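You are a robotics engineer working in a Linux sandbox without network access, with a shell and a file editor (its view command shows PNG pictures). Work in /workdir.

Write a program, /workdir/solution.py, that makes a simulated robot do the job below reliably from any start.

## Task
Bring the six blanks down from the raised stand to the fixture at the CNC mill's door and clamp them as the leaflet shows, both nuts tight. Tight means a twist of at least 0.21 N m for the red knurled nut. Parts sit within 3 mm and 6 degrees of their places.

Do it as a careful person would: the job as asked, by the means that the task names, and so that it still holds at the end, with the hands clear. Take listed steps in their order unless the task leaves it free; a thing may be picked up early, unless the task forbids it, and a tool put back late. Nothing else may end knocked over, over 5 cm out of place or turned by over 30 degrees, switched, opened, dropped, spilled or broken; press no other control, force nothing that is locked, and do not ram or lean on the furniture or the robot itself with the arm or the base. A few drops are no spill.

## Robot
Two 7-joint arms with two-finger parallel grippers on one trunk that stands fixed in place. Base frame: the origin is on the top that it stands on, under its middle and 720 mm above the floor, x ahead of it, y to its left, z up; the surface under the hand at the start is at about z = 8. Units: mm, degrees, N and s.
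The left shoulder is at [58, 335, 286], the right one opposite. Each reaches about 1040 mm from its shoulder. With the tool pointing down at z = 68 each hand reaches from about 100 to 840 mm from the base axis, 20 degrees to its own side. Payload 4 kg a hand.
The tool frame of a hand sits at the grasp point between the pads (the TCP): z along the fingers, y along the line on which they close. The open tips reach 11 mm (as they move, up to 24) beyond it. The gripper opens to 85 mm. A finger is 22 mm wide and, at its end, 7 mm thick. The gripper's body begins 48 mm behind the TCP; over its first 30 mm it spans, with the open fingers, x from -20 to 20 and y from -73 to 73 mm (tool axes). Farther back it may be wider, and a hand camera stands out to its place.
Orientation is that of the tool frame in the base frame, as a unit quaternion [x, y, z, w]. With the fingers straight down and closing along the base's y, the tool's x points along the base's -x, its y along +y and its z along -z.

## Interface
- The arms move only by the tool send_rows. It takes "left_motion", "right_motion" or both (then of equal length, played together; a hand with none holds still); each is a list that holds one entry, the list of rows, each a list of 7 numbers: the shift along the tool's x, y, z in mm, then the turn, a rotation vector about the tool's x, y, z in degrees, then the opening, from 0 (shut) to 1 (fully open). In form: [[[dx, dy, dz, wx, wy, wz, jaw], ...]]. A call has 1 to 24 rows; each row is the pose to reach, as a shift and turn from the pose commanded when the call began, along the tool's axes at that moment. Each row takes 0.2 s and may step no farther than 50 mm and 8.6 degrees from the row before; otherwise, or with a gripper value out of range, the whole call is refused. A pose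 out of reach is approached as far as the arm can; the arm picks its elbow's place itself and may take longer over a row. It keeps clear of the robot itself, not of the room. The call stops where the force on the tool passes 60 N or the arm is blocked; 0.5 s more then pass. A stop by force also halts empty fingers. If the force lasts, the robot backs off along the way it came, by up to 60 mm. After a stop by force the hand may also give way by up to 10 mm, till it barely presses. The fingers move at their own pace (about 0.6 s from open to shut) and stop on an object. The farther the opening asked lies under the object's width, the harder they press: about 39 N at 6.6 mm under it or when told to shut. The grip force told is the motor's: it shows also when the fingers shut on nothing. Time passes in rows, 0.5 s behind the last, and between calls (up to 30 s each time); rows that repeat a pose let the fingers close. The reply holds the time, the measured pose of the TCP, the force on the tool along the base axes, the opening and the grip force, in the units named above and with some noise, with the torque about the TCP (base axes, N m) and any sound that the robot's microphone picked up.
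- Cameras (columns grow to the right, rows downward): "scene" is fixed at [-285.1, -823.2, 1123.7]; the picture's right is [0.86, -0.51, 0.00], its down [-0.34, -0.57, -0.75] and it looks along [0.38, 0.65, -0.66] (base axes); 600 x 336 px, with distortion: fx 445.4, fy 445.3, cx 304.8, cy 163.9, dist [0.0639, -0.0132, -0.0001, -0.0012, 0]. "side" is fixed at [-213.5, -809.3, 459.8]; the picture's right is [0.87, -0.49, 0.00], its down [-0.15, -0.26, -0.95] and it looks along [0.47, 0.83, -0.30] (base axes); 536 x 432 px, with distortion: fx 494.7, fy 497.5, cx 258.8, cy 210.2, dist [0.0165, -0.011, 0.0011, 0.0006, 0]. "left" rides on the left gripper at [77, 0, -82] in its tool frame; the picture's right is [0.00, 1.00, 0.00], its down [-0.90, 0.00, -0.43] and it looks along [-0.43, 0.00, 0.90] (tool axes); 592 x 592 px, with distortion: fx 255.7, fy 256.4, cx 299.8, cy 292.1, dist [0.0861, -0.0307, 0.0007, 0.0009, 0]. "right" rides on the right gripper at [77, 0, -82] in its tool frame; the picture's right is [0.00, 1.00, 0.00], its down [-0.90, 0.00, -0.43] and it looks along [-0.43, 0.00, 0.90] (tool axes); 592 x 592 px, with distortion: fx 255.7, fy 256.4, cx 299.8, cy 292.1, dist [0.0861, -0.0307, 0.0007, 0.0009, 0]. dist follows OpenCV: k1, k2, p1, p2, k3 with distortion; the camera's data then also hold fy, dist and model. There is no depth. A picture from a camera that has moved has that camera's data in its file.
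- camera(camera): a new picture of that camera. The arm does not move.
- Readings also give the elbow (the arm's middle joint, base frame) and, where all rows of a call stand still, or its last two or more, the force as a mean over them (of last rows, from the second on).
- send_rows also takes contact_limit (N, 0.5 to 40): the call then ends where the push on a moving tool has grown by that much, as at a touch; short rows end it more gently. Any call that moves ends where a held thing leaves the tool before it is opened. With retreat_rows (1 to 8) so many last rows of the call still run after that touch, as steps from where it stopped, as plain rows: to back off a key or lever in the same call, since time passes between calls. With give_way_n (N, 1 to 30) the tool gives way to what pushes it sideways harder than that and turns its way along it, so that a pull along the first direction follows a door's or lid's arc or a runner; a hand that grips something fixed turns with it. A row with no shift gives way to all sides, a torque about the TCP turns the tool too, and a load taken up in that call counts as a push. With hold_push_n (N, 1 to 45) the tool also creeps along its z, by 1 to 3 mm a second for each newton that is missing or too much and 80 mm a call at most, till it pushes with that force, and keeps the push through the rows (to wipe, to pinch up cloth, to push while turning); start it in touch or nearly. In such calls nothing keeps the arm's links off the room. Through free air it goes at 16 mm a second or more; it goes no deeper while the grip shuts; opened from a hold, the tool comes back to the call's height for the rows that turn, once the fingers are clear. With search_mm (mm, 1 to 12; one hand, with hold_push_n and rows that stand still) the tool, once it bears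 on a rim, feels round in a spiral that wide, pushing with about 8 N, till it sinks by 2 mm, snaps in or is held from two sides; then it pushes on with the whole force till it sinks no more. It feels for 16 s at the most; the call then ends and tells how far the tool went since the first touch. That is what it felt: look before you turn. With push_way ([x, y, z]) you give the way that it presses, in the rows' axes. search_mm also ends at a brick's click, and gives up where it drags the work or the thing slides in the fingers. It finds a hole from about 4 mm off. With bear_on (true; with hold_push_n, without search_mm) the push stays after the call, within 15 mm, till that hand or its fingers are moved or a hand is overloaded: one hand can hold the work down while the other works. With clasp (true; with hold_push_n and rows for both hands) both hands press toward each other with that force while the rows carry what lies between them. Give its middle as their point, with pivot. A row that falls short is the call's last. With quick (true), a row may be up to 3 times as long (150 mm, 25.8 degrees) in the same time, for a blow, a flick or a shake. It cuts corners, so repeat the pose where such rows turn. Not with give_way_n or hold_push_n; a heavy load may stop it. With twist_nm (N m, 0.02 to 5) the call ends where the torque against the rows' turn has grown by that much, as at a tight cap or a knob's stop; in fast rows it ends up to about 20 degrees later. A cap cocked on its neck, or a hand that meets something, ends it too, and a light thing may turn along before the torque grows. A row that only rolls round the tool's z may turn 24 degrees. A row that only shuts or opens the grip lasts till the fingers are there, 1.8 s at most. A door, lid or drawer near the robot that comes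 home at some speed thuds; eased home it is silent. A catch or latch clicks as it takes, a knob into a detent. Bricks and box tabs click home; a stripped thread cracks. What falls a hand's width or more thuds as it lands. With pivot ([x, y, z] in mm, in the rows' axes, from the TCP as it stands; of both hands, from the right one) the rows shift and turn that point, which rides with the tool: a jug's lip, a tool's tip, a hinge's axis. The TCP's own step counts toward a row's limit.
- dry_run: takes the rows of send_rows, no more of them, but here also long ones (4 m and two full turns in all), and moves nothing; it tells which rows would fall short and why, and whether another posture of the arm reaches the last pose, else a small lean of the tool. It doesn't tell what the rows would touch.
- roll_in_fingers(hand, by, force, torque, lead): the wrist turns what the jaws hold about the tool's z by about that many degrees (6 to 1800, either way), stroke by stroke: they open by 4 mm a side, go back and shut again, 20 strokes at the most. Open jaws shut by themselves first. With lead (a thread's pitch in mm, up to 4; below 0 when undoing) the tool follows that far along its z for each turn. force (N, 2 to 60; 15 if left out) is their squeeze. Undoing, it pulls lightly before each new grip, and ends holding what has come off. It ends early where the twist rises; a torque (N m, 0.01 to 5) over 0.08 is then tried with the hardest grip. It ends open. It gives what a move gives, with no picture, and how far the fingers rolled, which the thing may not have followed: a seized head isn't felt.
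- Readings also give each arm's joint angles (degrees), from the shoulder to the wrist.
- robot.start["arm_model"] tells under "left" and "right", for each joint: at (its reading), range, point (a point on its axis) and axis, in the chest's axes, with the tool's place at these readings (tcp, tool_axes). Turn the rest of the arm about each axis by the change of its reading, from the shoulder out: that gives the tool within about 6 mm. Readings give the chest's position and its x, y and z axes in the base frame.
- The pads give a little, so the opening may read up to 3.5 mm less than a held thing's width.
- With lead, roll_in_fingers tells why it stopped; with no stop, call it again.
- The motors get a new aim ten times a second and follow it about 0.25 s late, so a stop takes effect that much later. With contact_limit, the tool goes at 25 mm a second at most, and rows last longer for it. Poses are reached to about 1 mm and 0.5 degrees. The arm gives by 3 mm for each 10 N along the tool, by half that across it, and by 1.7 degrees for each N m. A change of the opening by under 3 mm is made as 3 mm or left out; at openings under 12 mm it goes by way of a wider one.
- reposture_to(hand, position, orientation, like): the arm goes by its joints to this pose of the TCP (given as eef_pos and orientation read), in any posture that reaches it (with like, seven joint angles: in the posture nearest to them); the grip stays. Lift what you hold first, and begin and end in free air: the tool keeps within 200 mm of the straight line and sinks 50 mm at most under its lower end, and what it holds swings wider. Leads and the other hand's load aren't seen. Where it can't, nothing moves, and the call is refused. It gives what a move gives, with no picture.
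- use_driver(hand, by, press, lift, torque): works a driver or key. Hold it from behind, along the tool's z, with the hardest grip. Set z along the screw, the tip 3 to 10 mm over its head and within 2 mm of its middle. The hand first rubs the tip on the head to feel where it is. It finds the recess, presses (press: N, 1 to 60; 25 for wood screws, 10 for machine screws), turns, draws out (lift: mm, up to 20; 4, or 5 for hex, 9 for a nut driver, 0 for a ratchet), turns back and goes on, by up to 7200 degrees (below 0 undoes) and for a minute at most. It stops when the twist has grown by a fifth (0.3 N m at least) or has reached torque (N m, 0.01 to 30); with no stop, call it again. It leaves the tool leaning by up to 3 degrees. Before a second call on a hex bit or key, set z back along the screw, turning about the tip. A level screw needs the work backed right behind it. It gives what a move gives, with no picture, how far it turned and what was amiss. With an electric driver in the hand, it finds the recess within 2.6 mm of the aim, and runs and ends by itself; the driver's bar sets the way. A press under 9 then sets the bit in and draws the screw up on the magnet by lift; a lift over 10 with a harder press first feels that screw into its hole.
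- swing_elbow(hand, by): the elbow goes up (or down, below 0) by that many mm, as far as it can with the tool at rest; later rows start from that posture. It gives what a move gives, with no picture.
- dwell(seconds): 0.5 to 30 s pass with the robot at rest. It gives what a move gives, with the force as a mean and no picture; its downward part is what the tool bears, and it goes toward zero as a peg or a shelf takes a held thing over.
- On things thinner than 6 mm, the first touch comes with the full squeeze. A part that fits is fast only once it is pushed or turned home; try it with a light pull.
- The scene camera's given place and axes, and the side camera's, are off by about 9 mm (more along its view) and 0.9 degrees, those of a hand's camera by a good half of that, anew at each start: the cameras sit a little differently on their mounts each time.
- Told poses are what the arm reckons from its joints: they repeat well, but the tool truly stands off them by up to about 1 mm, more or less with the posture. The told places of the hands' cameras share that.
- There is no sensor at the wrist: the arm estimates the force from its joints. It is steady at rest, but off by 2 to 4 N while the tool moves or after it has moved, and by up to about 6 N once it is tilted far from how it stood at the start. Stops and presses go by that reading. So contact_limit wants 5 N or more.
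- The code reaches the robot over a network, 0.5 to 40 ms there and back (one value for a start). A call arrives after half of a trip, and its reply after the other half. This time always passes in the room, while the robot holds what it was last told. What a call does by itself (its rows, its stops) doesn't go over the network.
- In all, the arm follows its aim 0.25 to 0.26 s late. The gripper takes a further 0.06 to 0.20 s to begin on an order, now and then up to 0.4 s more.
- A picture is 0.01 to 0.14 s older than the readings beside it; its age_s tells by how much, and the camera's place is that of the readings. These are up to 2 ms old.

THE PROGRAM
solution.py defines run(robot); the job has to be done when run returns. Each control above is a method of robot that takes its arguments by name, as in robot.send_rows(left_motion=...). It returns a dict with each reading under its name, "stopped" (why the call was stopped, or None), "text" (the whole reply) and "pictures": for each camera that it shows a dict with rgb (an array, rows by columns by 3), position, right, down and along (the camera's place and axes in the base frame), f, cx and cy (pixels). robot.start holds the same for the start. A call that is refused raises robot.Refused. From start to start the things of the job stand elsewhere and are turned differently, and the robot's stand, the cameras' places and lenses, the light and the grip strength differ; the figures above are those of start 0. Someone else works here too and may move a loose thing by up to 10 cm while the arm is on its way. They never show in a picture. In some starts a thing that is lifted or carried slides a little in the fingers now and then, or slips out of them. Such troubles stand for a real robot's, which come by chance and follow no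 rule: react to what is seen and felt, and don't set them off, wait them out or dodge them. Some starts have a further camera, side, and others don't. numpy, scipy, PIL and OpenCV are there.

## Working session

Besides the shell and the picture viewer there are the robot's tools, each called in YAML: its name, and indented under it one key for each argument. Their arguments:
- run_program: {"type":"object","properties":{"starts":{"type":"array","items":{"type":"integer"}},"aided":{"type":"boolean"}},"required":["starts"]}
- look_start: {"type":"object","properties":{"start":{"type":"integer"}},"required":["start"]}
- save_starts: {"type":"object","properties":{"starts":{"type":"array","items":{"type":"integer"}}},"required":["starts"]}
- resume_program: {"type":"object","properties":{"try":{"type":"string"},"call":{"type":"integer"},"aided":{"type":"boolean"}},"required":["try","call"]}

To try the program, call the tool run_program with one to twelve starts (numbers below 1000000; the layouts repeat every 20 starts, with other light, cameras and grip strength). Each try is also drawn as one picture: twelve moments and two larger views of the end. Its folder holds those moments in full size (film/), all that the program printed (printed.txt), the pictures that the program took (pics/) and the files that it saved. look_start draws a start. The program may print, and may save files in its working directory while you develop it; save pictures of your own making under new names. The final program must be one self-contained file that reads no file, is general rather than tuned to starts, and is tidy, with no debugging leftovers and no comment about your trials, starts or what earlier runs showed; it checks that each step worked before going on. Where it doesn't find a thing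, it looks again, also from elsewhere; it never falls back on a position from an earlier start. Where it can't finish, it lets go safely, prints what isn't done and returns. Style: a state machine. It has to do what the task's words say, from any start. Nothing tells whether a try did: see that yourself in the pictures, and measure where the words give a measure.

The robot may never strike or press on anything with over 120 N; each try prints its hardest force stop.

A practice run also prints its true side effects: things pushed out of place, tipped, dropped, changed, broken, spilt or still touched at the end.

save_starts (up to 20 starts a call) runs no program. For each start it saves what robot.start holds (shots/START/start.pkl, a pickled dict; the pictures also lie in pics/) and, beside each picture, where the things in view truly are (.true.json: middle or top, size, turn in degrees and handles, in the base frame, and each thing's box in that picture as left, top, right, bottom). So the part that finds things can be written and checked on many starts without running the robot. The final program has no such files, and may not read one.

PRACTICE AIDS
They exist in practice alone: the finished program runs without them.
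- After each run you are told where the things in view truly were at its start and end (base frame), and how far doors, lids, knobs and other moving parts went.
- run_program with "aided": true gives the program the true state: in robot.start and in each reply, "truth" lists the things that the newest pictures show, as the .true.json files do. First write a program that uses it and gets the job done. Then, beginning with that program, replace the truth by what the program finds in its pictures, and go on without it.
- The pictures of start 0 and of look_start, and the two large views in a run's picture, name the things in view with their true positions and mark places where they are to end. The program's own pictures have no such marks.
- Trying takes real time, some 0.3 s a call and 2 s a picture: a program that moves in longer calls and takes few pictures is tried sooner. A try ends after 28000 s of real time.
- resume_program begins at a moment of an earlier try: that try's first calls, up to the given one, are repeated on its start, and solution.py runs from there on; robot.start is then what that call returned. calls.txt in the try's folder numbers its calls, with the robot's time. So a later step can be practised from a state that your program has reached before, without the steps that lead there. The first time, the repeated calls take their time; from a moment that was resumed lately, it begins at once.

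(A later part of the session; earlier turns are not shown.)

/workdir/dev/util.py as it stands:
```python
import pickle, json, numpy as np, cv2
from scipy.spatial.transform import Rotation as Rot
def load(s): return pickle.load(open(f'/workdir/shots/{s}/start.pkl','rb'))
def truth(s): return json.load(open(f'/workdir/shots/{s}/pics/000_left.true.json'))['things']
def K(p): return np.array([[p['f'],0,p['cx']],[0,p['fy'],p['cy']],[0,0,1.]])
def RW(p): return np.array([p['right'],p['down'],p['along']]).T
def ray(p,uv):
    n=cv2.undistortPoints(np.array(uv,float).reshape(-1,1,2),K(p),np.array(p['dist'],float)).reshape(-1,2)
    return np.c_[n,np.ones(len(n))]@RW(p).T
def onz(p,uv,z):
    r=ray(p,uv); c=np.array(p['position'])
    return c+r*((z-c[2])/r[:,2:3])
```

```bash
cd /workdir/runs/003_start6; ls . pics film; grep -v "no key" printed.txt | cut -c1-420 | head -60; head calls.txt
```

```text
.:
calls.txt
film
film.png
log.pkl
pics
printed.txt
solution.py

film:
00_0s.png
01_6s.png
02_6s.png
03_13s.png
04_18s.png
05_18s.png
06_24s.png
07_24s.png
08_31s.png
09_37s.png
10_37s.png
11_38s.png

pics:
000_left.json
000_left.png
000_right.json
000_right.png
000_scene.json
000_scene.png
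000_side.json
000_side.png
003_right.json
003_right.png
004_right.json
004_right.png
006_right.json
006_right.png
009_right.json
009_right.png
011_right.json
011_right.png
014_right.json
014_right.png
016_right.json
016_right.png
019_right.json
019_right.png
021_right.json
021_right.png
023_right.json
023_right.png
024_side.json
024_side.png
027_right.json
027_right.png
029_right.json
029_right.png
031_right.json
031_right.png
035_left.json
035_left.png
037_left.json
037_left.png
040_left.json
040_left.png
042_left.json
042_left.png
043_side.json
043_side.png
right t=1.1 n=3 p=[299.3  30.7 300. ] err=[-0.7 -0.3  0. ] ea=[ 0.11 -0.23  0.  ] F=[ 0.9 -1.6  0.3] T=[0.28 0.1  0.06] w=85.2 g=0.1 q=[5.630e+01 1.770e+01 0.000e+00 8.660e+01 1.000e-01 7.560e+01 1.236e+02] stop=None pics=[] wall=1.2
   TEXT ["right joints allow a turn about the tool's z of: [350.0, -60.0]"]
right t=3.1 n=7 p=[ 329.9 -185.2  259.9] err=[-0.1 -0.2 -0.1] ea=[-0.03  0.03  0.27] F=[ 1.4  0.  -0.1] T=[-0.14  0.18 -0.1 ] w=85.2 g=0.0 q=[ 55.9  -6.1  -0.2 130.2  37.1  50.7  88.5] stop=None pics=[] wall=2.1
   TEXT ["right joints allow a turn about the tool's z of: [270.0, -90.0]"]
taken
dict_keys(['stopped', 'text', 'taken', 'truth', 'pictures'])
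taken
right t=4.4 n=4 p=[420.1 -79.4 249.7] err=[ 0.1  0.6 -0.3] ea=[-0.32  0.17  0.07] F=[ 0.3 -1.1 -1.1] T=[-0.05 -0.09  0.06] w=85.2 g=0.0 q=[ 56.9  13.1   4.  111.2  36.   49.   91.6] stop=None pics=[] wall=1.5
   TEXT ["right joints allow a turn about the tool's z of: [340.0, -90.0]"]
right t=6.3 n=6 p=[ 379.2 -270.4  249.6] err=[-0.8 -0.4 -0.4] ea=[ 0.25 -0.    0.11] F=[ 1.7 -1.  -1.4] T=[-0.03  0.23 -0.04] w=85.2 g=0.0 q=[ 43.6  -9.1  12.9 134.6  37.7  37.5 109.5] stop=None pics=[] wall=2.1
   TEXT ["right joints allow a turn about the tool's z of: [360.0, -70.0]"]
right t=8.3 n=7 p=[379.3 -69.9 150.1] err=[-0.7  0.1  0.1] ea=[0.15 0.12 0.08] F=[-0.1 -0.6 -2.9] T=[-0.09 -0.22  0.03] w=85.2 g=0.0 q=[ 61.9  22.1   2.5 122.7  50.4  36.8  65.6] stop=None pics=[] wall=2.2
   TEXT ["right joints allow a turn about the tool's z of: [320.0, -120.0]"]
right t=12.6 n=6 p=[ 352.4 -239.   151.5] err=[ 2.4 11.   1.5] ea=[-0.03  0.5   0.02] F=[ 0.8 -0.1 -0.3] T=[-0.12  0.21 -0.05] w=85.2 g=0.1 q=[-20.4  34.3 -86.2 145.   80.   64.4  43.9] stop=None pics=[] wall=4.6
   TEXT ['right hand out of reach, approached as far as the arm can: row 6 (row 6: joint 4 at its end (1 is at the shoulder); short by 12.0 mm and 0.0 degrees)', "right joints allow a turn about the tool's z of: [230.0, -140.0]"]
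right t=15.1 n=10 p=[250.9   1.7 258.8] err=[ 0.9  1.7 -1.2] ea=[-0.45  0.19 -0.23] F=[ 0.3 -1.  -1.4] T=[ 0.04 -0.07  0.04] w=85.2 g=0.1 q=[ 10.2  49.1 -97.2  98.8  48.3  89.9 113.3] stop=None pics=[] wall=2.9
   TEXT ["right joints allow a turn about the tool's z of: [340.0, -80.0]"]
right t=17.8 n=7 p=[222.2 201.1 259. ] err=[ 2.2  1.1 -1. ] ea=[-0.16  0.   -0.32] F=[ 1.8 -0.9  0.2] T=[ 0.08  0.22 -0.06] w=85.2 g=0.0 q=[ 44.2  60.9 -89.6  63.   63.5 102.5 159.6] stop=None pics=[] wall=3.0
   TEXT ["right joints allow a turn about the tool's z of: [360.0, -20.0]"]
right t=19.1 n=4 p=[221.9 291.1 198.8] err=[ 1.9  1.1 -1.2] ea=[-0.4   0.08 -0.4 ] F=[ 0.4 -0.8 -0.2] T=[0.07 0.03 0.2 ] w=85.2 g=0.0 q=[ 57.1  68.8 -82.9  43.   70.2 101.1 169. ] stop=None pics=[] wall=1.5
   TEXT ["right joints allow a turn about the tool's z of: [360.0, 0.0]"]
right t=20.6 n=4 p=[222.4 401.1 197.8] err=[ 2.4  1.1 -2.2] ea=[-0.38 -0.29 -0.28] F=[ 0.3 -0.7 -0.7] T=[ 0.01 -0.01  0.02] w=85.2 g=0.0 q=[ 62.9  71.4 -82.7  31.9  75.6  87.4 174.6] stop=None pics=[] wall=1.7
   TEXT ["right joints allow a turn about the tool's z of: [350.0, 0.0]"]
right t=23.7 n=9 p=[221.8 101.7 198.5] err=[ 1.8  1.7 -1.5] ea=[-0.08 -0.08 -0.16] F=[-0.4 -0.3 -1. ] T=[-0.17 -0.01  0.04] w=85.2 g=0.1 q=[ 28.7  61.  -92.2  91.3  61.   91.5 148.8] stop=None pics=[] wall=2.9
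   TEXT ["right joints allow a turn about the tool's z of: [360.0, -30.0]"]
right t=25.0 n=4 p=[228.8  94.   78.8] err=[ 1.8  1.  -1.2] ea=[-0.24 -0.08 -0.16] F=[-0.2 -1.1  0.4] T=[ 0.01 -0.01  0.14] w=85.2 g=0.1 q=[ 27.9  70.7 -84.3 100.8  71.9  81.3 143.5] stop=None pics=[] wall=1.4
   TEXT ["right joints allow a turn about the tool's z of: [360.0, -30.0]"]
right t=28.0 n=7 p=[238.1  52.7  77.5] err=[11.1  2.7  7.5] ea=[-0.9  -2.78  0.16] F=[-1.3 -1.   0.2] T=[ 0.02 -0.19 -0.29] w=85.2 g=0.1 q=[ -1.3  84.  -85.1 144.4 131.6  60.9 114.7] stop=stopped in row 7 (right hand): the arm was blocked (upper arm on something outside); the commanded pose is now the measured one pics=[] wall=2.8
   TEXT ["right joints allow a turn about the tool's z of: [320.0, -110.0]", 'the right upper arm leant on something, up to 71 N', 'hardest press of base, trunk or arm so far: 71 N', 'stops so far: 1', 'stopped in row 7 (right hand): the arm was blocked (upper arm on something outside); the commanded pose is now the measured one']
right t=31.0 n=7 p=[220.4  -0.9 249.3] err=[ 0.4 -0.9 -0.7] ea=[-0.24  0.08  0.16] F=[ 0.4 -1.1 -0.2] T=[0.1  0.03 0.01] w=85.2 g=0.1 q=[  13.3   53.3 -102.6  103.    51.3   92.2  149. ] stop=None pics=[] wall=3.1
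   TEXT ["right joints allow a turn about the tool's z of: [360.0, -40.0]", 'hardest press of base, trunk or arm so far: 71 N', 'stops so far: 1']
left t=34.1 n=13 p=[240.6 679.6 299.5] err=[ 0.6 -0.4 -0.5] ea=[-0.32  0.32 -0.16] F=[ 0.9 -0.7 -0.2] T=[ 0.09  0.03 -0.06] w=85.2 g=0.0 q=[-59.4  12.7   4.3  93.4  -0.9  74.3 -26. ] stop=None pics=[] wall=3.9
   TEXT ["left joints allow a turn about the tool's z of: [210.0, -160.0]", 'hardest press of base, trunk or arm so far: 71 N', 'stops so far: 1']
left t=35.5 n=4 p=[240.6 624.6 200.2] err=[ 0.6 -0.4  0.2] ea=[-0.24  0.24 -0.08] F=[-1.5  0.3  1.1] T=[-0.19 -0.32 -0.05] w=85.2 g=0.1 q=[-55.8  12.8   3.5 113.6  -0.9  53.9 -30.2] stop=None pics=[] wall=1.2
   TEXT ["left joints allow a turn about the tool's z of: [280.0, -220.0]", 'hardest press of base, trunk or arm so far: 71 N', 'stops so far: 1']
left t=36.9 n=4 p=[220.3 499.3 230.2] err=[ 0.3 -0.7  0.2] ea=[-0.06  0.01  0.08] F=[ 0.9 -0.3  0.2] T=[-0.13  0.09 -0.04] w=85.2 g=0.0 q=[-53.    1.6   1.7 121.5  -6.5  65.4 -32.2] stop=None pics=[] wall=1.3
   TEXT ["left joints allow a turn about the tool's z of: [200.0, -140.0]", 'hardest press of base, trunk or arm so far: 71 N', 'stops so far: 1']
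left t=38.1 n=3 p=[219.8 429.2 210. ] err=[-0.2 -0.8  0. ] ea=[-0.11  0.23 -0.12] F=[-0.5 -0.7  1. ] T=[ 0.03  0.07 -0.03] w=85.2 g=0.0 q=[-51.4   3.1   0.9 127.7 -13.2  66.  -30.6] stop=None pics=[] wall=1.2
   TEXT ["left joints allow a turn about the tool's z of: [200.0, -140.0]", 'hardest press of base, trunk or arm so far: 71 N', 'stops so far: 1']
1 1.1 s send_rows
2 3.1 s send_rows
3 3.1 s camera
4 3.1 s camera
5 4.4 s send_rows
6 4.4 s camera
7 6.3 s send_rows
8 6.3 s camera
9 8.3 s send_rows
10 8.4 s camera
```

View /workdir/runs/003_start6/film.png

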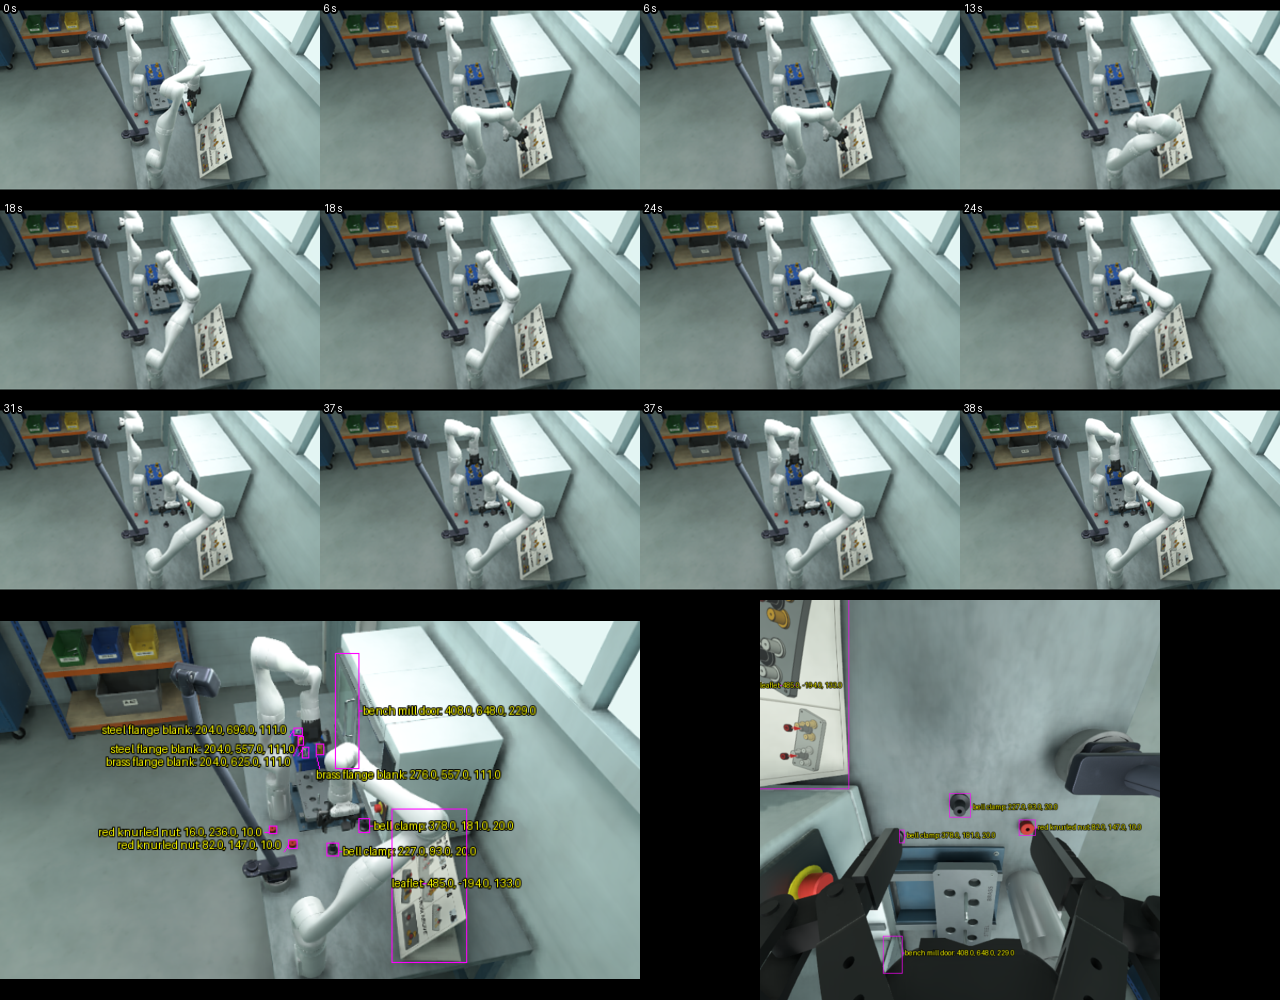

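```bash
cd /workdir && cat > dev/mont.py <<'EOF'
import sys, cv2, numpy as np
# usage: mont.py out cols scale rot files...
out,cols,sc,rot=sys.argv[1],int(sys.argv[2]),float(sys.argv[3]),int(sys.argv[4])
ims=[]
for f in sys.argv[5:]:
    crop=None
    if '@' in f: f,c=f.split('@'); crop=[int(x) for x in c.split(',')]
    im=cv2.imread(f)
    if crop: im=im[crop[1]:crop[3],crop[0]:crop[2]]
    if rot: im=cv2.rotate(im,cv2.ROTATE_180)
    im=cv2.resize(im,None,fx=sc,fy=sc,interpolation=cv2.INTER_CUBIC if sc>1 else cv2.INTER_AREA)
    cv2.putText(im,f.split('/')[-1][:-4],(4,14),0,0.5,(0,0,255),1)
    ims.append(im)
H=max(i.shape[0] for i in ims); W=max(i.shape[1] for i in ims)
rows=(len(ims)+cols-1)//cols
c=np.zeros((rows*H,cols*W,3),np.uint8)
for k,i in enumerate(ims): c[k//cols*H:k//cols*H+i.shape[0],k%cols*W:k%cols*W+i.shape[1]]=i
cv2.imwrite(out,c)
EOF
P=runs/003_start6/pics; python3 dev/mont.py v/a.png 2 1.7 1 $P/003_right.png@0,0,592,400 $P/006_right.png@0,0,592,400 $P/009_right.png@0,0,592,400 $P/011_right.png@0,50,592,450
python3 dev/mont.py v/b.png 3 1 0 $P/019_right.png $P/021_right.png $P/023_right.png $P/029_right.png $P/031_right.png $P/024_side.png
python3 dev/mont.py v/c.png 3 1 0 $P/035_left.png $P/037_left.png $P/040_left.png $P/042_left.png $P/043_side.png $P/014_right.png
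```

```text
(no output)
```

View /workdir/v/a.png

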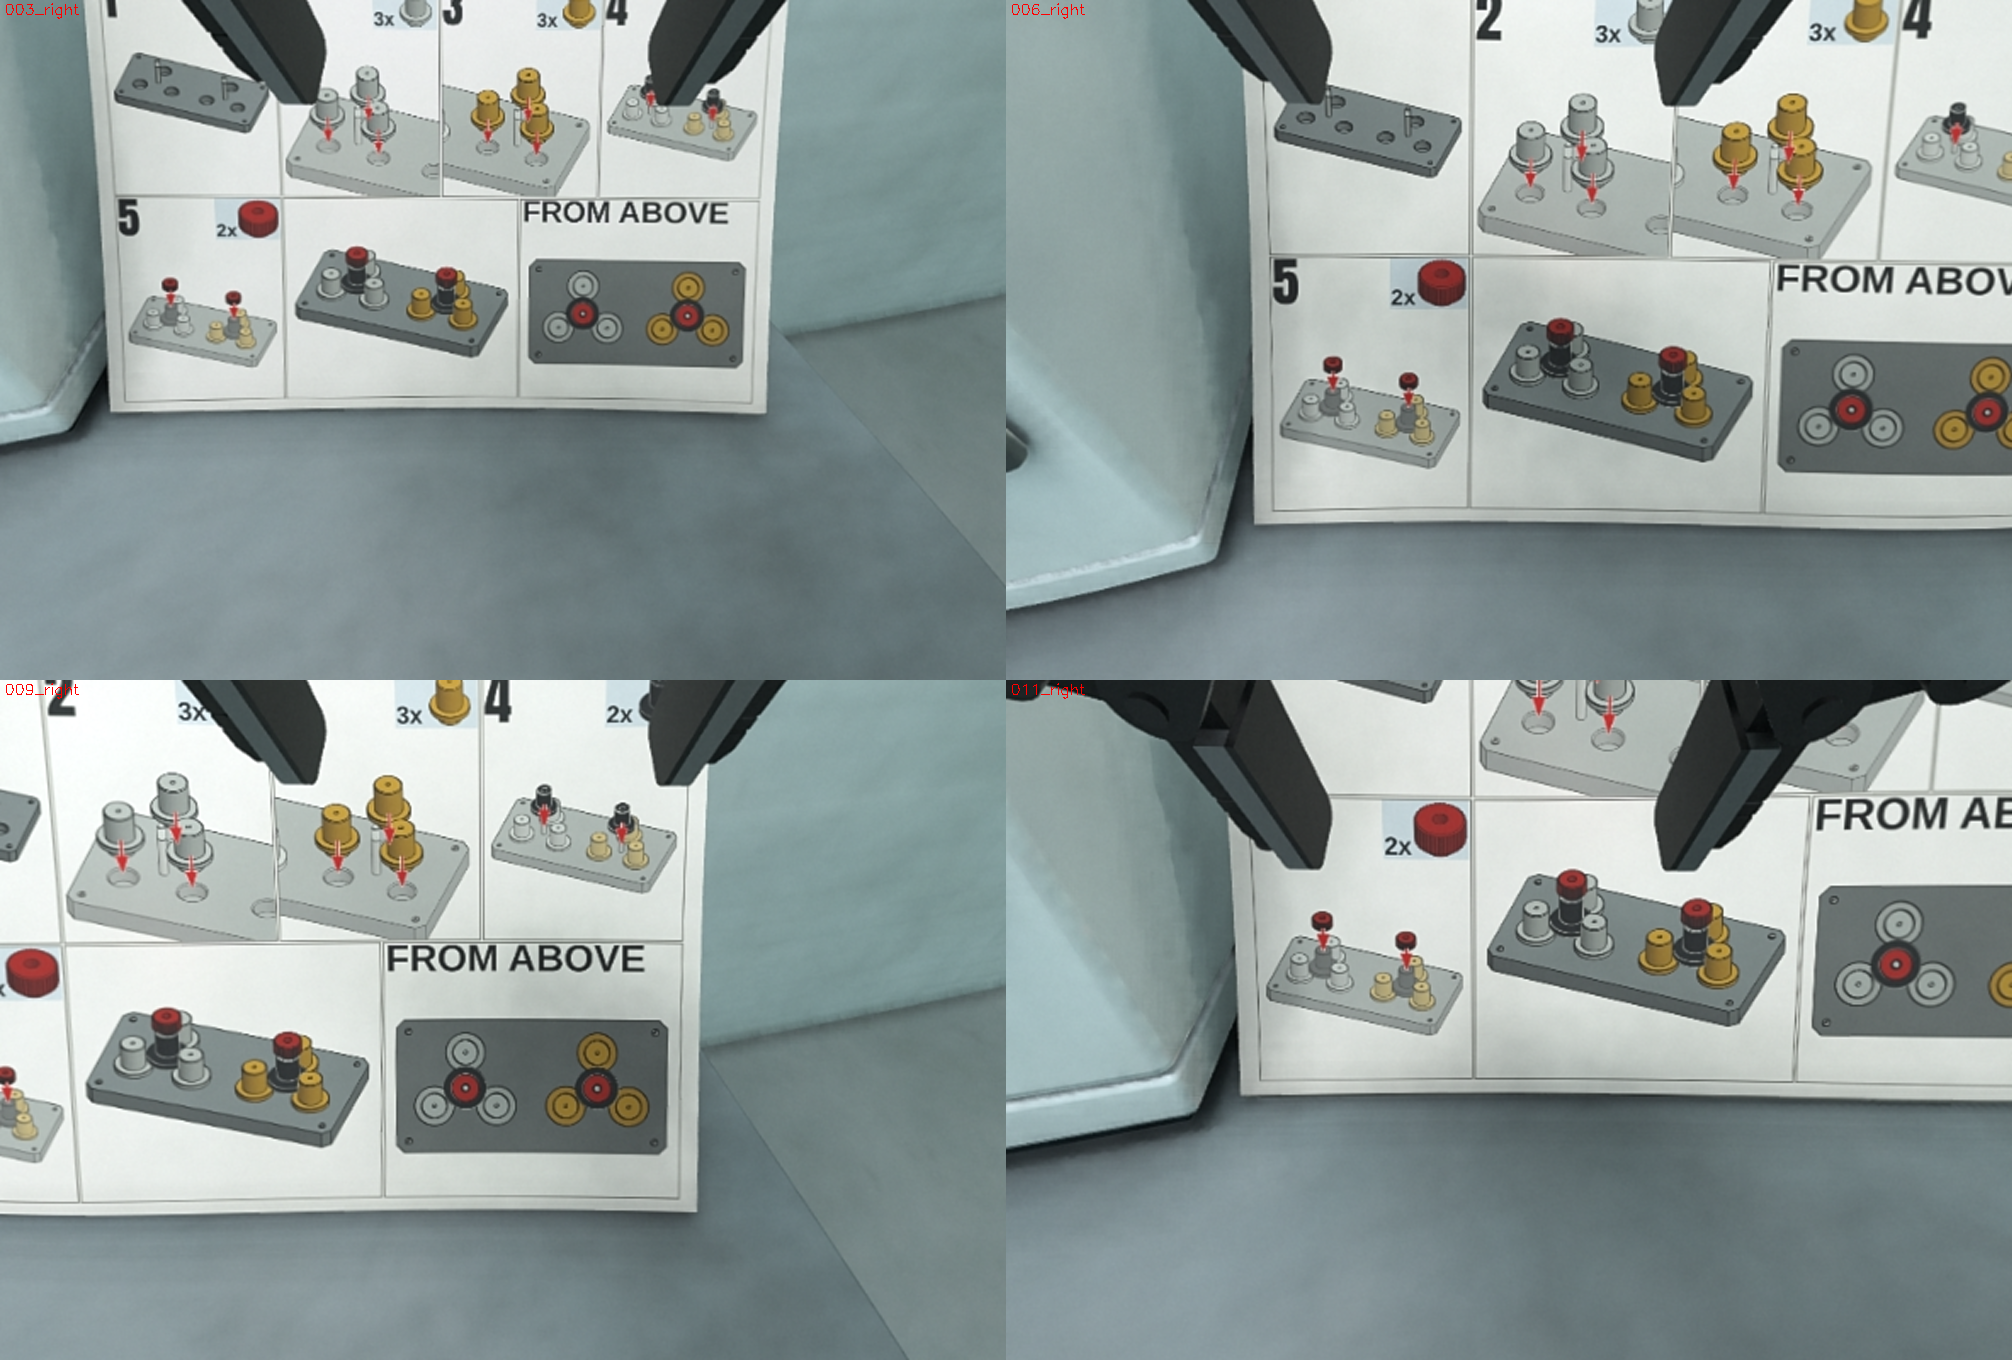

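View /workdir/v/b.png

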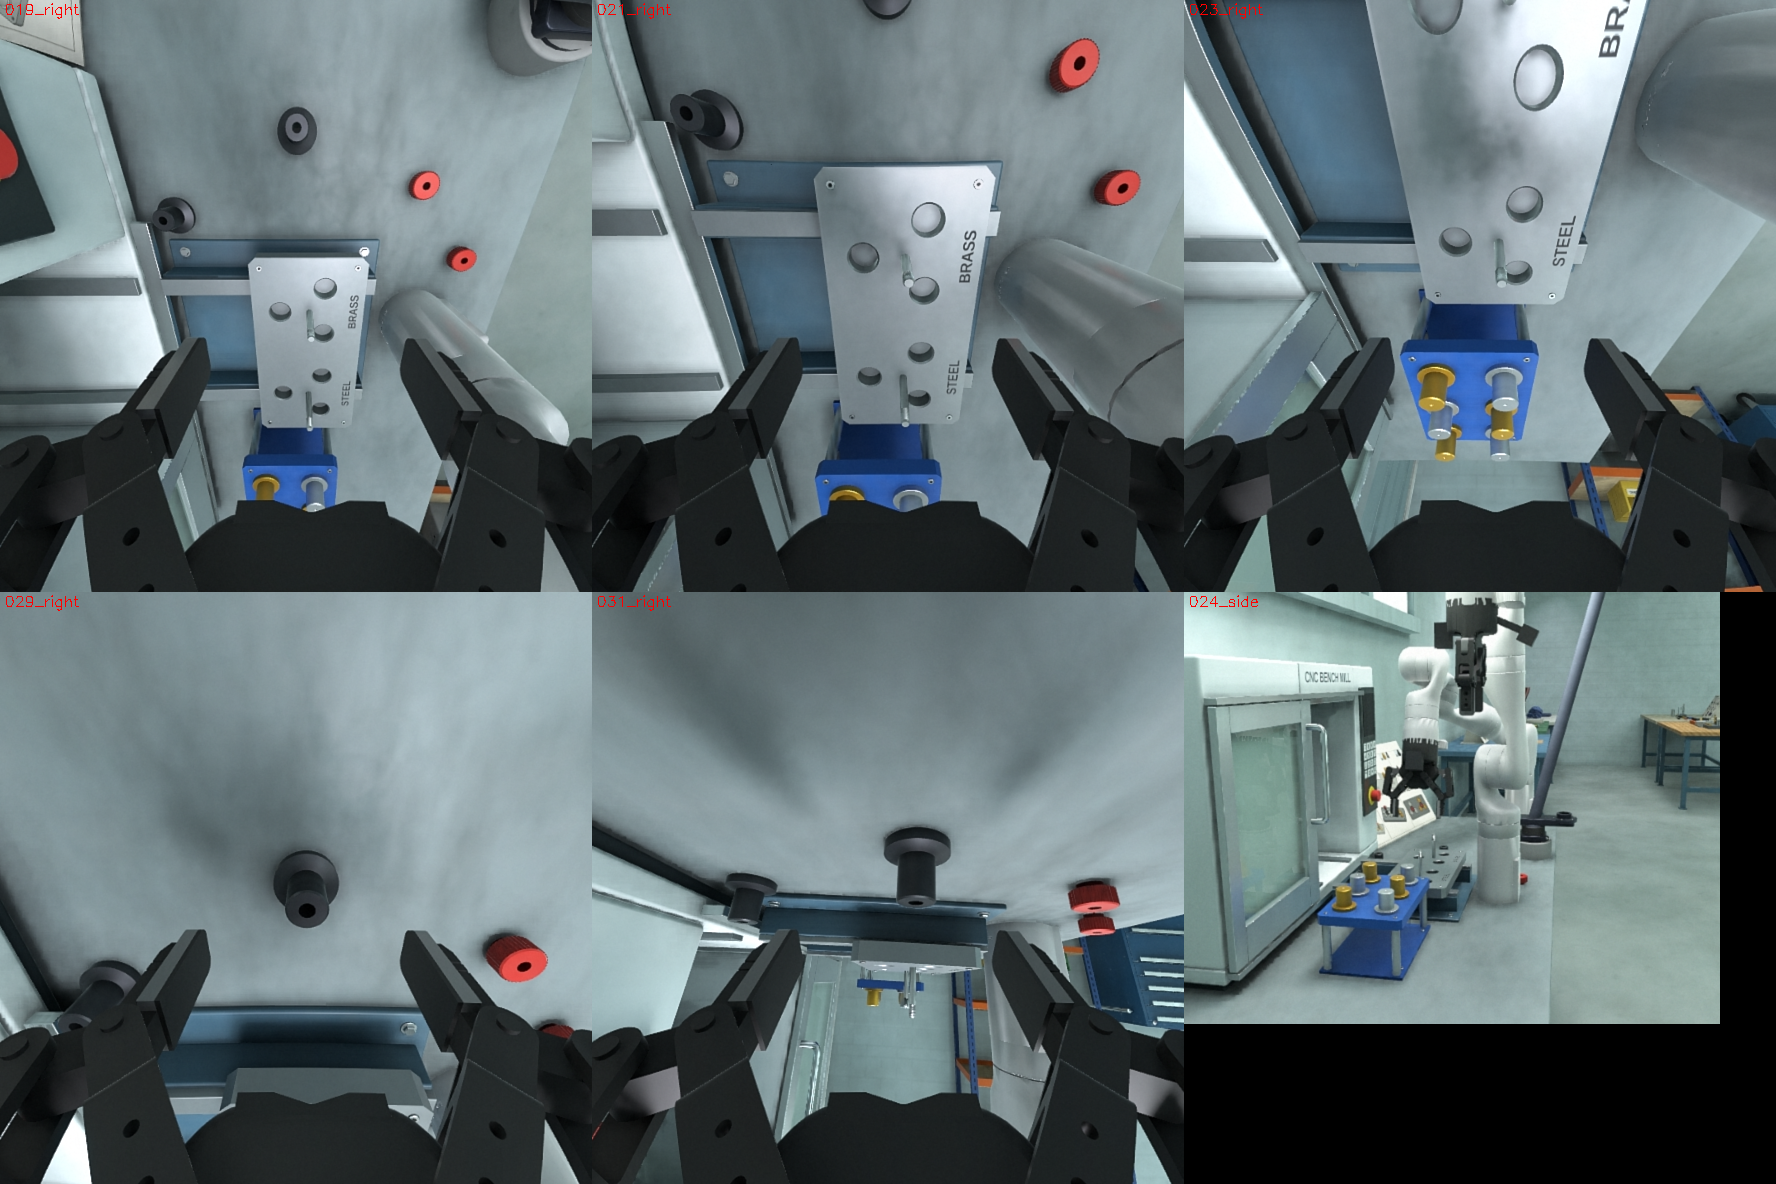

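View /workdir/v/c.png

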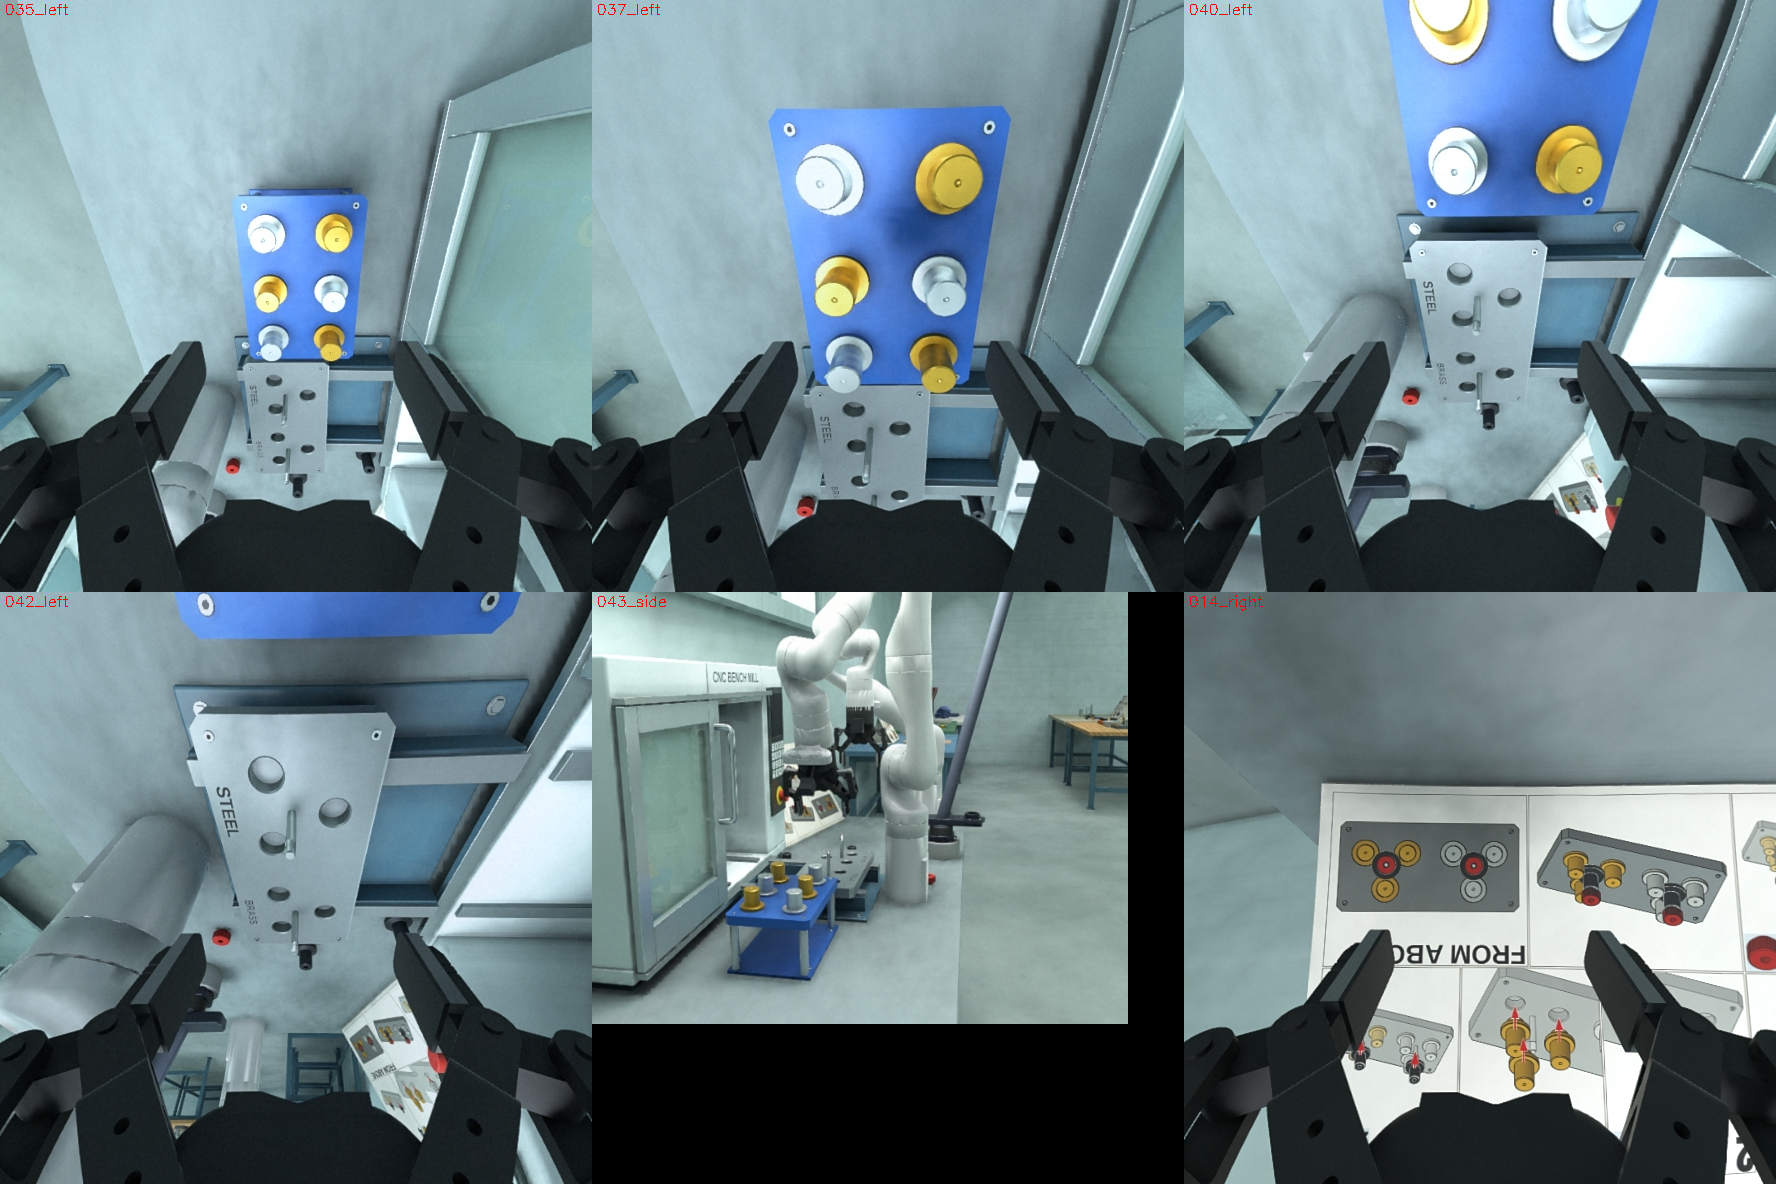

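```bash
cd /workdir && P=runs/003_start6/pics; python3 dev/mont.py v/a.png 4 3.2 0 $P/023_right.png@280,10,430,160 $P/023_right.png@240,165,390,315 $P/021_right.png@230,180,380,330 $P/042_left.png@220,140,370,290 $P/031_right.png@250,200,400,350 $P/031_right.png@250,320,400,470 $P/031_right.png@430,240,580,390 $P/029_right.png@230,220,380,370 $P/029_right.png@440,290,590,440 $P/037_left.png@280,120,430,270 $P/037_left.png@220,250,370,400 $P/023_right.png@210,330,360,480
```

```text
(no output)
```

View /workdir/v/a.png

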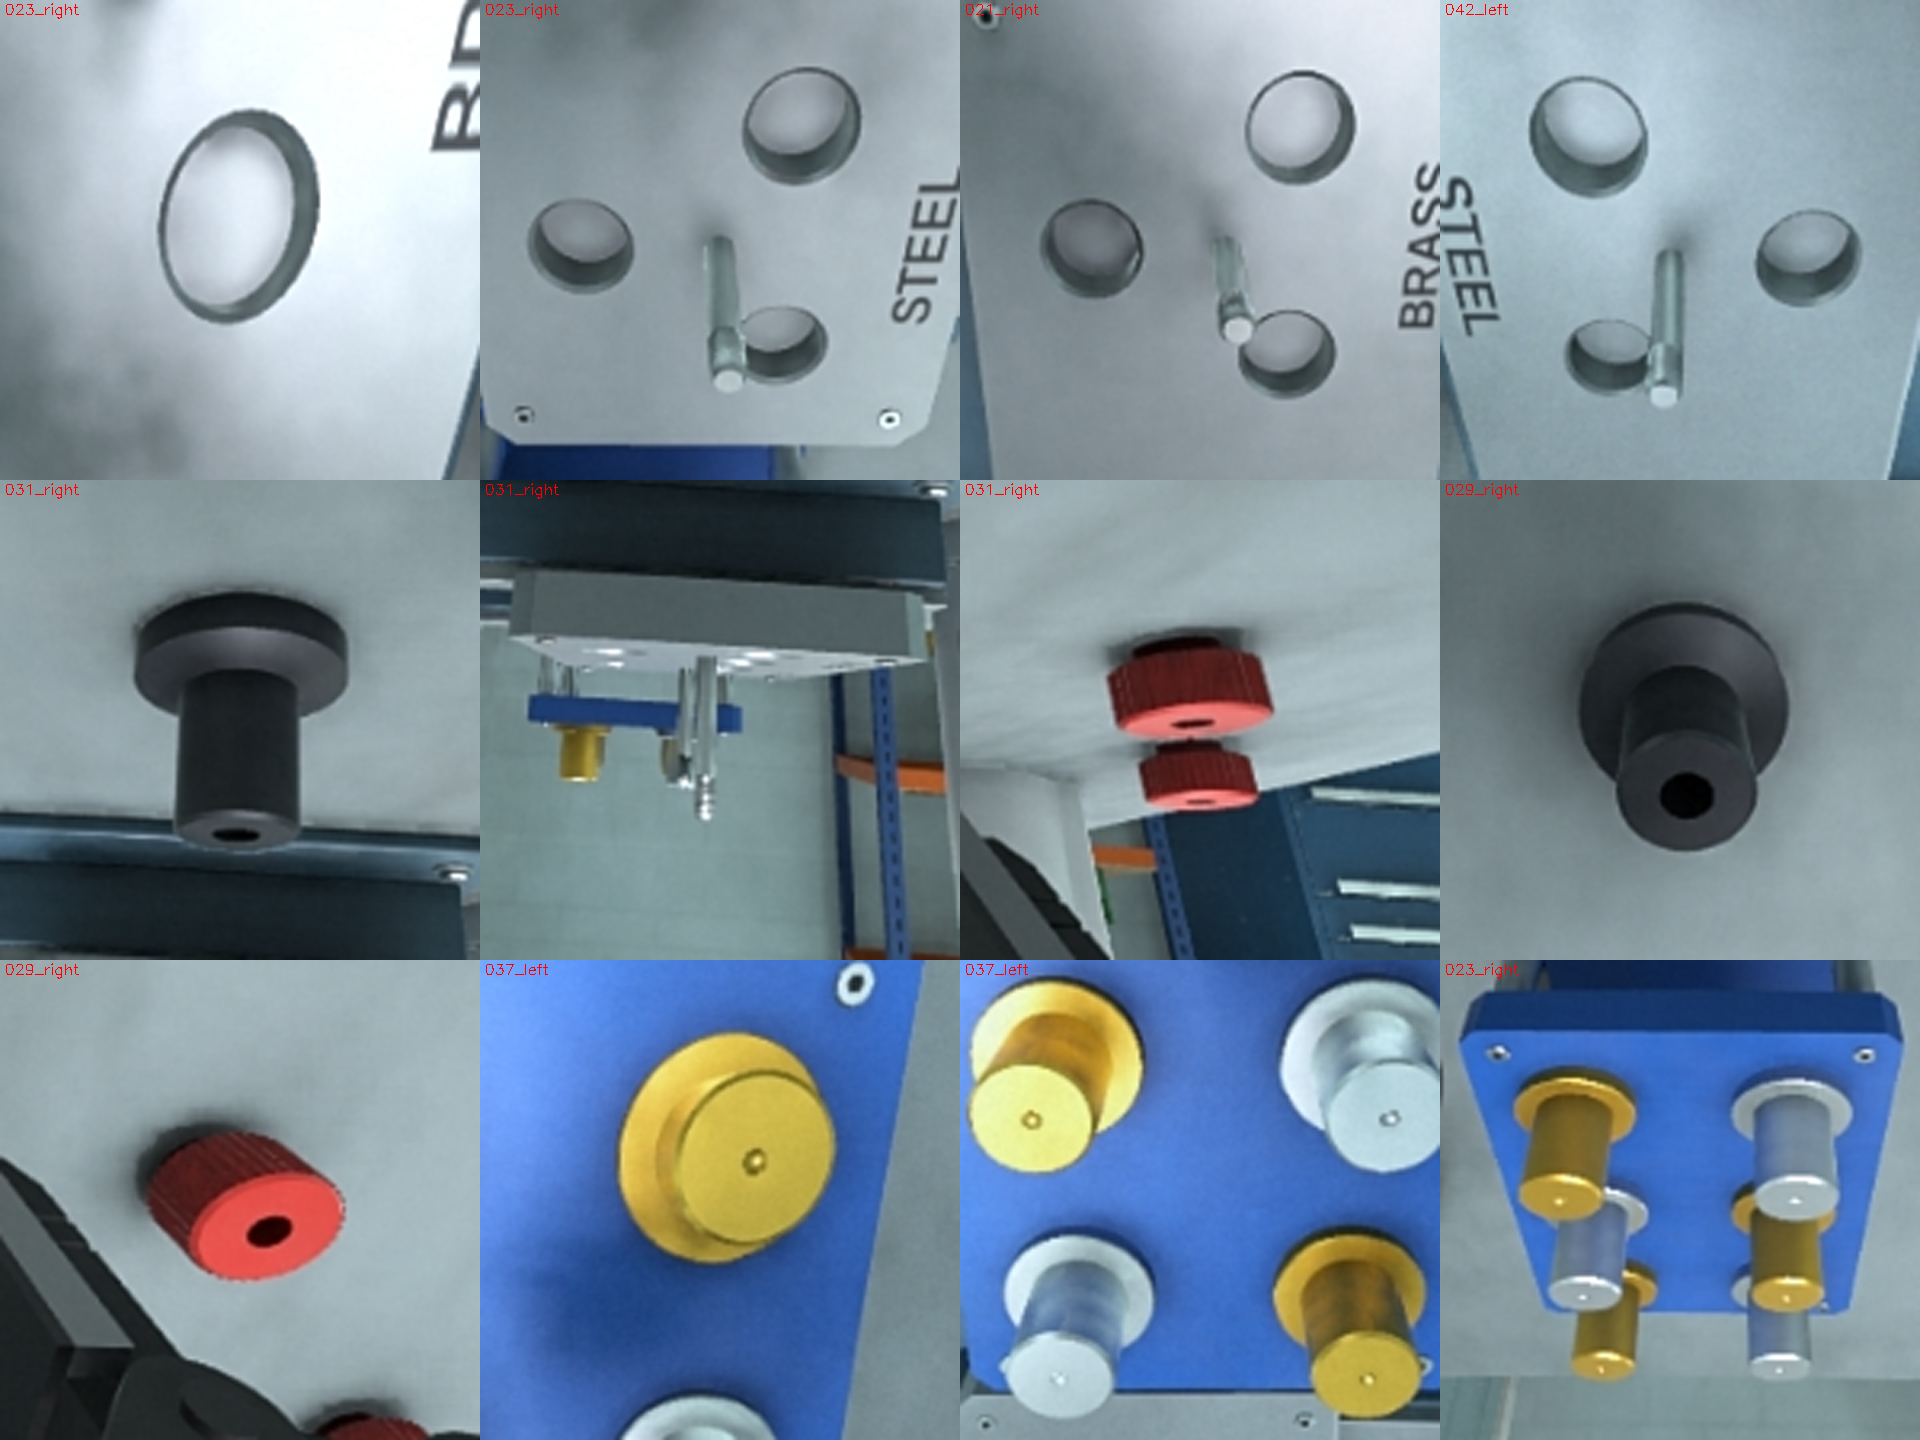

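```bash
cd /workdir/dev && cat > geo1.py <<'EOF'
from util import *
from scipy.optimize import least_squares
from scipy.ndimage import map_coordinates, gaussian_filter
LOG=pickle.load(open('../runs/003_start6/log.pkl','rb'))
names=[3,4,6,9,11,14,16,19,21,23,24,27,29,31,35,37,40,42,43]
P={n:l[2]['pictures'][l[1]] for n,l in zip(names,LOG)}
def proj(p,c,X):
    R=RW(p)@Rot.from_rotvec(np.radians(c[3:])).as_matrix(); C=p['position']+RW(p)@c[:3]
    Y=(np.asarray(X,float).reshape(-1,3)-C)@R
    return cv2.projectPoints(Y,np.zeros(3),np.zeros(3),K(p),np.array(p['dist'],float))[0].reshape(-1,2)
# pockets: B outer, B inner, B apex, S inner, S outer, S apex ; screws: 6..9 ; stud tips 10,11
obs={19:{0:(325,288),1:(323,332),2:(280,311),3:(321,375),4:(320,408),5:(283,392),6:(359,268),7:(258,268),8:(345,423),9:(270,423),10:(313,340),11:(310,428),12:(297,128),13:(427,186),14:(464,261),15:(162,220)},
21:{0:(336.5,220),1:(332,290.5),2:(271,257.5),3:(328,352),4:(326,398),5:(277,376),6:(386,184),7:(238,185),8:(357,417),9:(260,417),10:(316.5,283),13:(487,64),14:(530,188),15:(91,114)},
23:{1:(354.5,77.5),3:(340.5,204),4:(334,272.5),5:(271.5,241.5),8:(367.5,295.7),9:(253.5,294.5),11:(317,283)},
29:{12:(306.8,318.5),13:(524,374.3)},
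31:{12:(323.3,310.5),13:(502.5,315.7),14:(505,340),10:(320,425.5)},
40:{4:(276,273),3:(279,319),5:(325,296),1:(281,358),0:(283,386),2:(317,372),8:(236,253),9:(351,252),11:(293,334)},
42:{4:(266.3,182.3),3:(273,250.5),5:(334.8,220.3),1:(279,302),0:(282,335),2:(325,319),8:(209,144),9:(376,143),11:(290,263.5)}}
X0=np.array([(185,255,75),(185,318,75),(241,287,75),(185,390,75),(185,453,75),(241,422,75),(150,230,75),(280,230,75),(150,480,75),(280,480,75),(204,287,140),(204,422,140),(227,93,40),(82,147,20),(16,236,20),(378,181,40)],float)
def res(x):
    c={'r':x[:6],'l':x[6:12]}; X=x[12:].reshape(-1,3); r=[]
    for n,o in obs.items():
        k=list(o); r.append((proj(P[n],c['l' if n>33 else 'r'],X[k])-np.array([o[i] for i in k])).ravel())
    r.append((X[12:]-X0[12:]).ravel()*1); r.append(x[:12]/np.tile([5,5,15,.6,.6,.6],2)*.5)
    return np.concatenate(r)
s=least_squares(res,np.r_[np.zeros(12),X0.ravel()])
if __name__=='__main__':
    np.set_printoptions(suppress=True,precision=2)
    print(s.x[:12]); print(s.x[12:].reshape(-1,3)); print(np.std(s.fun))
    print(P[3]['position'],P[4]['position'],P[3]['along'],P[4]['along'], LOG[0][2]['truth'][:2] if isinstance(LOG[0][2]['truth'],list) else LOG[0][2]['truth'])
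    print({t['tilt'] for k in range(20) for t in truth(k) if 'tilt' in t})
EOF
python3 geo1.py
```

```text
[-2.86  1.79  1.59 -0.14  0.1   0.03  0.82  3.09  1.54  0.17 -0.25  0.07]
[[195.11 252.28  68.09]
 [195.31 313.76  67.88]
 [248.41 283.31  66.96]
 [195.41 383.45  67.34]
 [195.21 445.98  67.26]
 [249.21 414.89  66.7 ]
 [157.86 227.7   64.73]
 [271.62 227.61  63.05]
 [159.8  471.27  70.54]
 [270.56 471.48  69.63]
 [212.51 284.58 122.08]
 [213.77 413.68 122.98]
 [227.36  92.77  39.39]
 [ 80.87 147.79  19.59]
 [ 15.82 236.2   19.83]
 [378.98 181.01  40.22]]
0.6010571662521951
[ 224.8 -161.1  291.6] [ 224.7 -161.3  291.7] [ 0.8  -0.18 -0.57] [ 0.8  -0.18 -0.57] [{'name': 'steel flange blank', 'centre': [204.0, 693.0, 111.0], 'size': [40.0, 40.0, 46.0], 'yaw': -90.0, 'tilt': 0, 'foot_top_z': [88.0, 134.0]}, {'name': 'steel flange blank', 'centre': [204.0, 557.0, 111.0], 'size': [40.0, 40.0, 46.0], 'yaw': -90.0, 'tilt': 0, 'foot_top_z': [88.0, 134.0]}]
{0}
```

```bash
cd /workdir && P=runs/003_start6/pics; python3 dev/mont.py v/a.png 3 1 0 $P/000_right.png $P/016_right.png $P/027_right.png; python3 dev/mont.py v/b.png 4 2.6 0 shots/6/pics/000_side.png@190,0,370,180  shots/2/pics/000_side.png@220,0,400,180 shots/9/pics/000_side.png@30,10,210,190 shots/1/pics/000_side.png@356,170,536,350
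```

```text
(no output)
```

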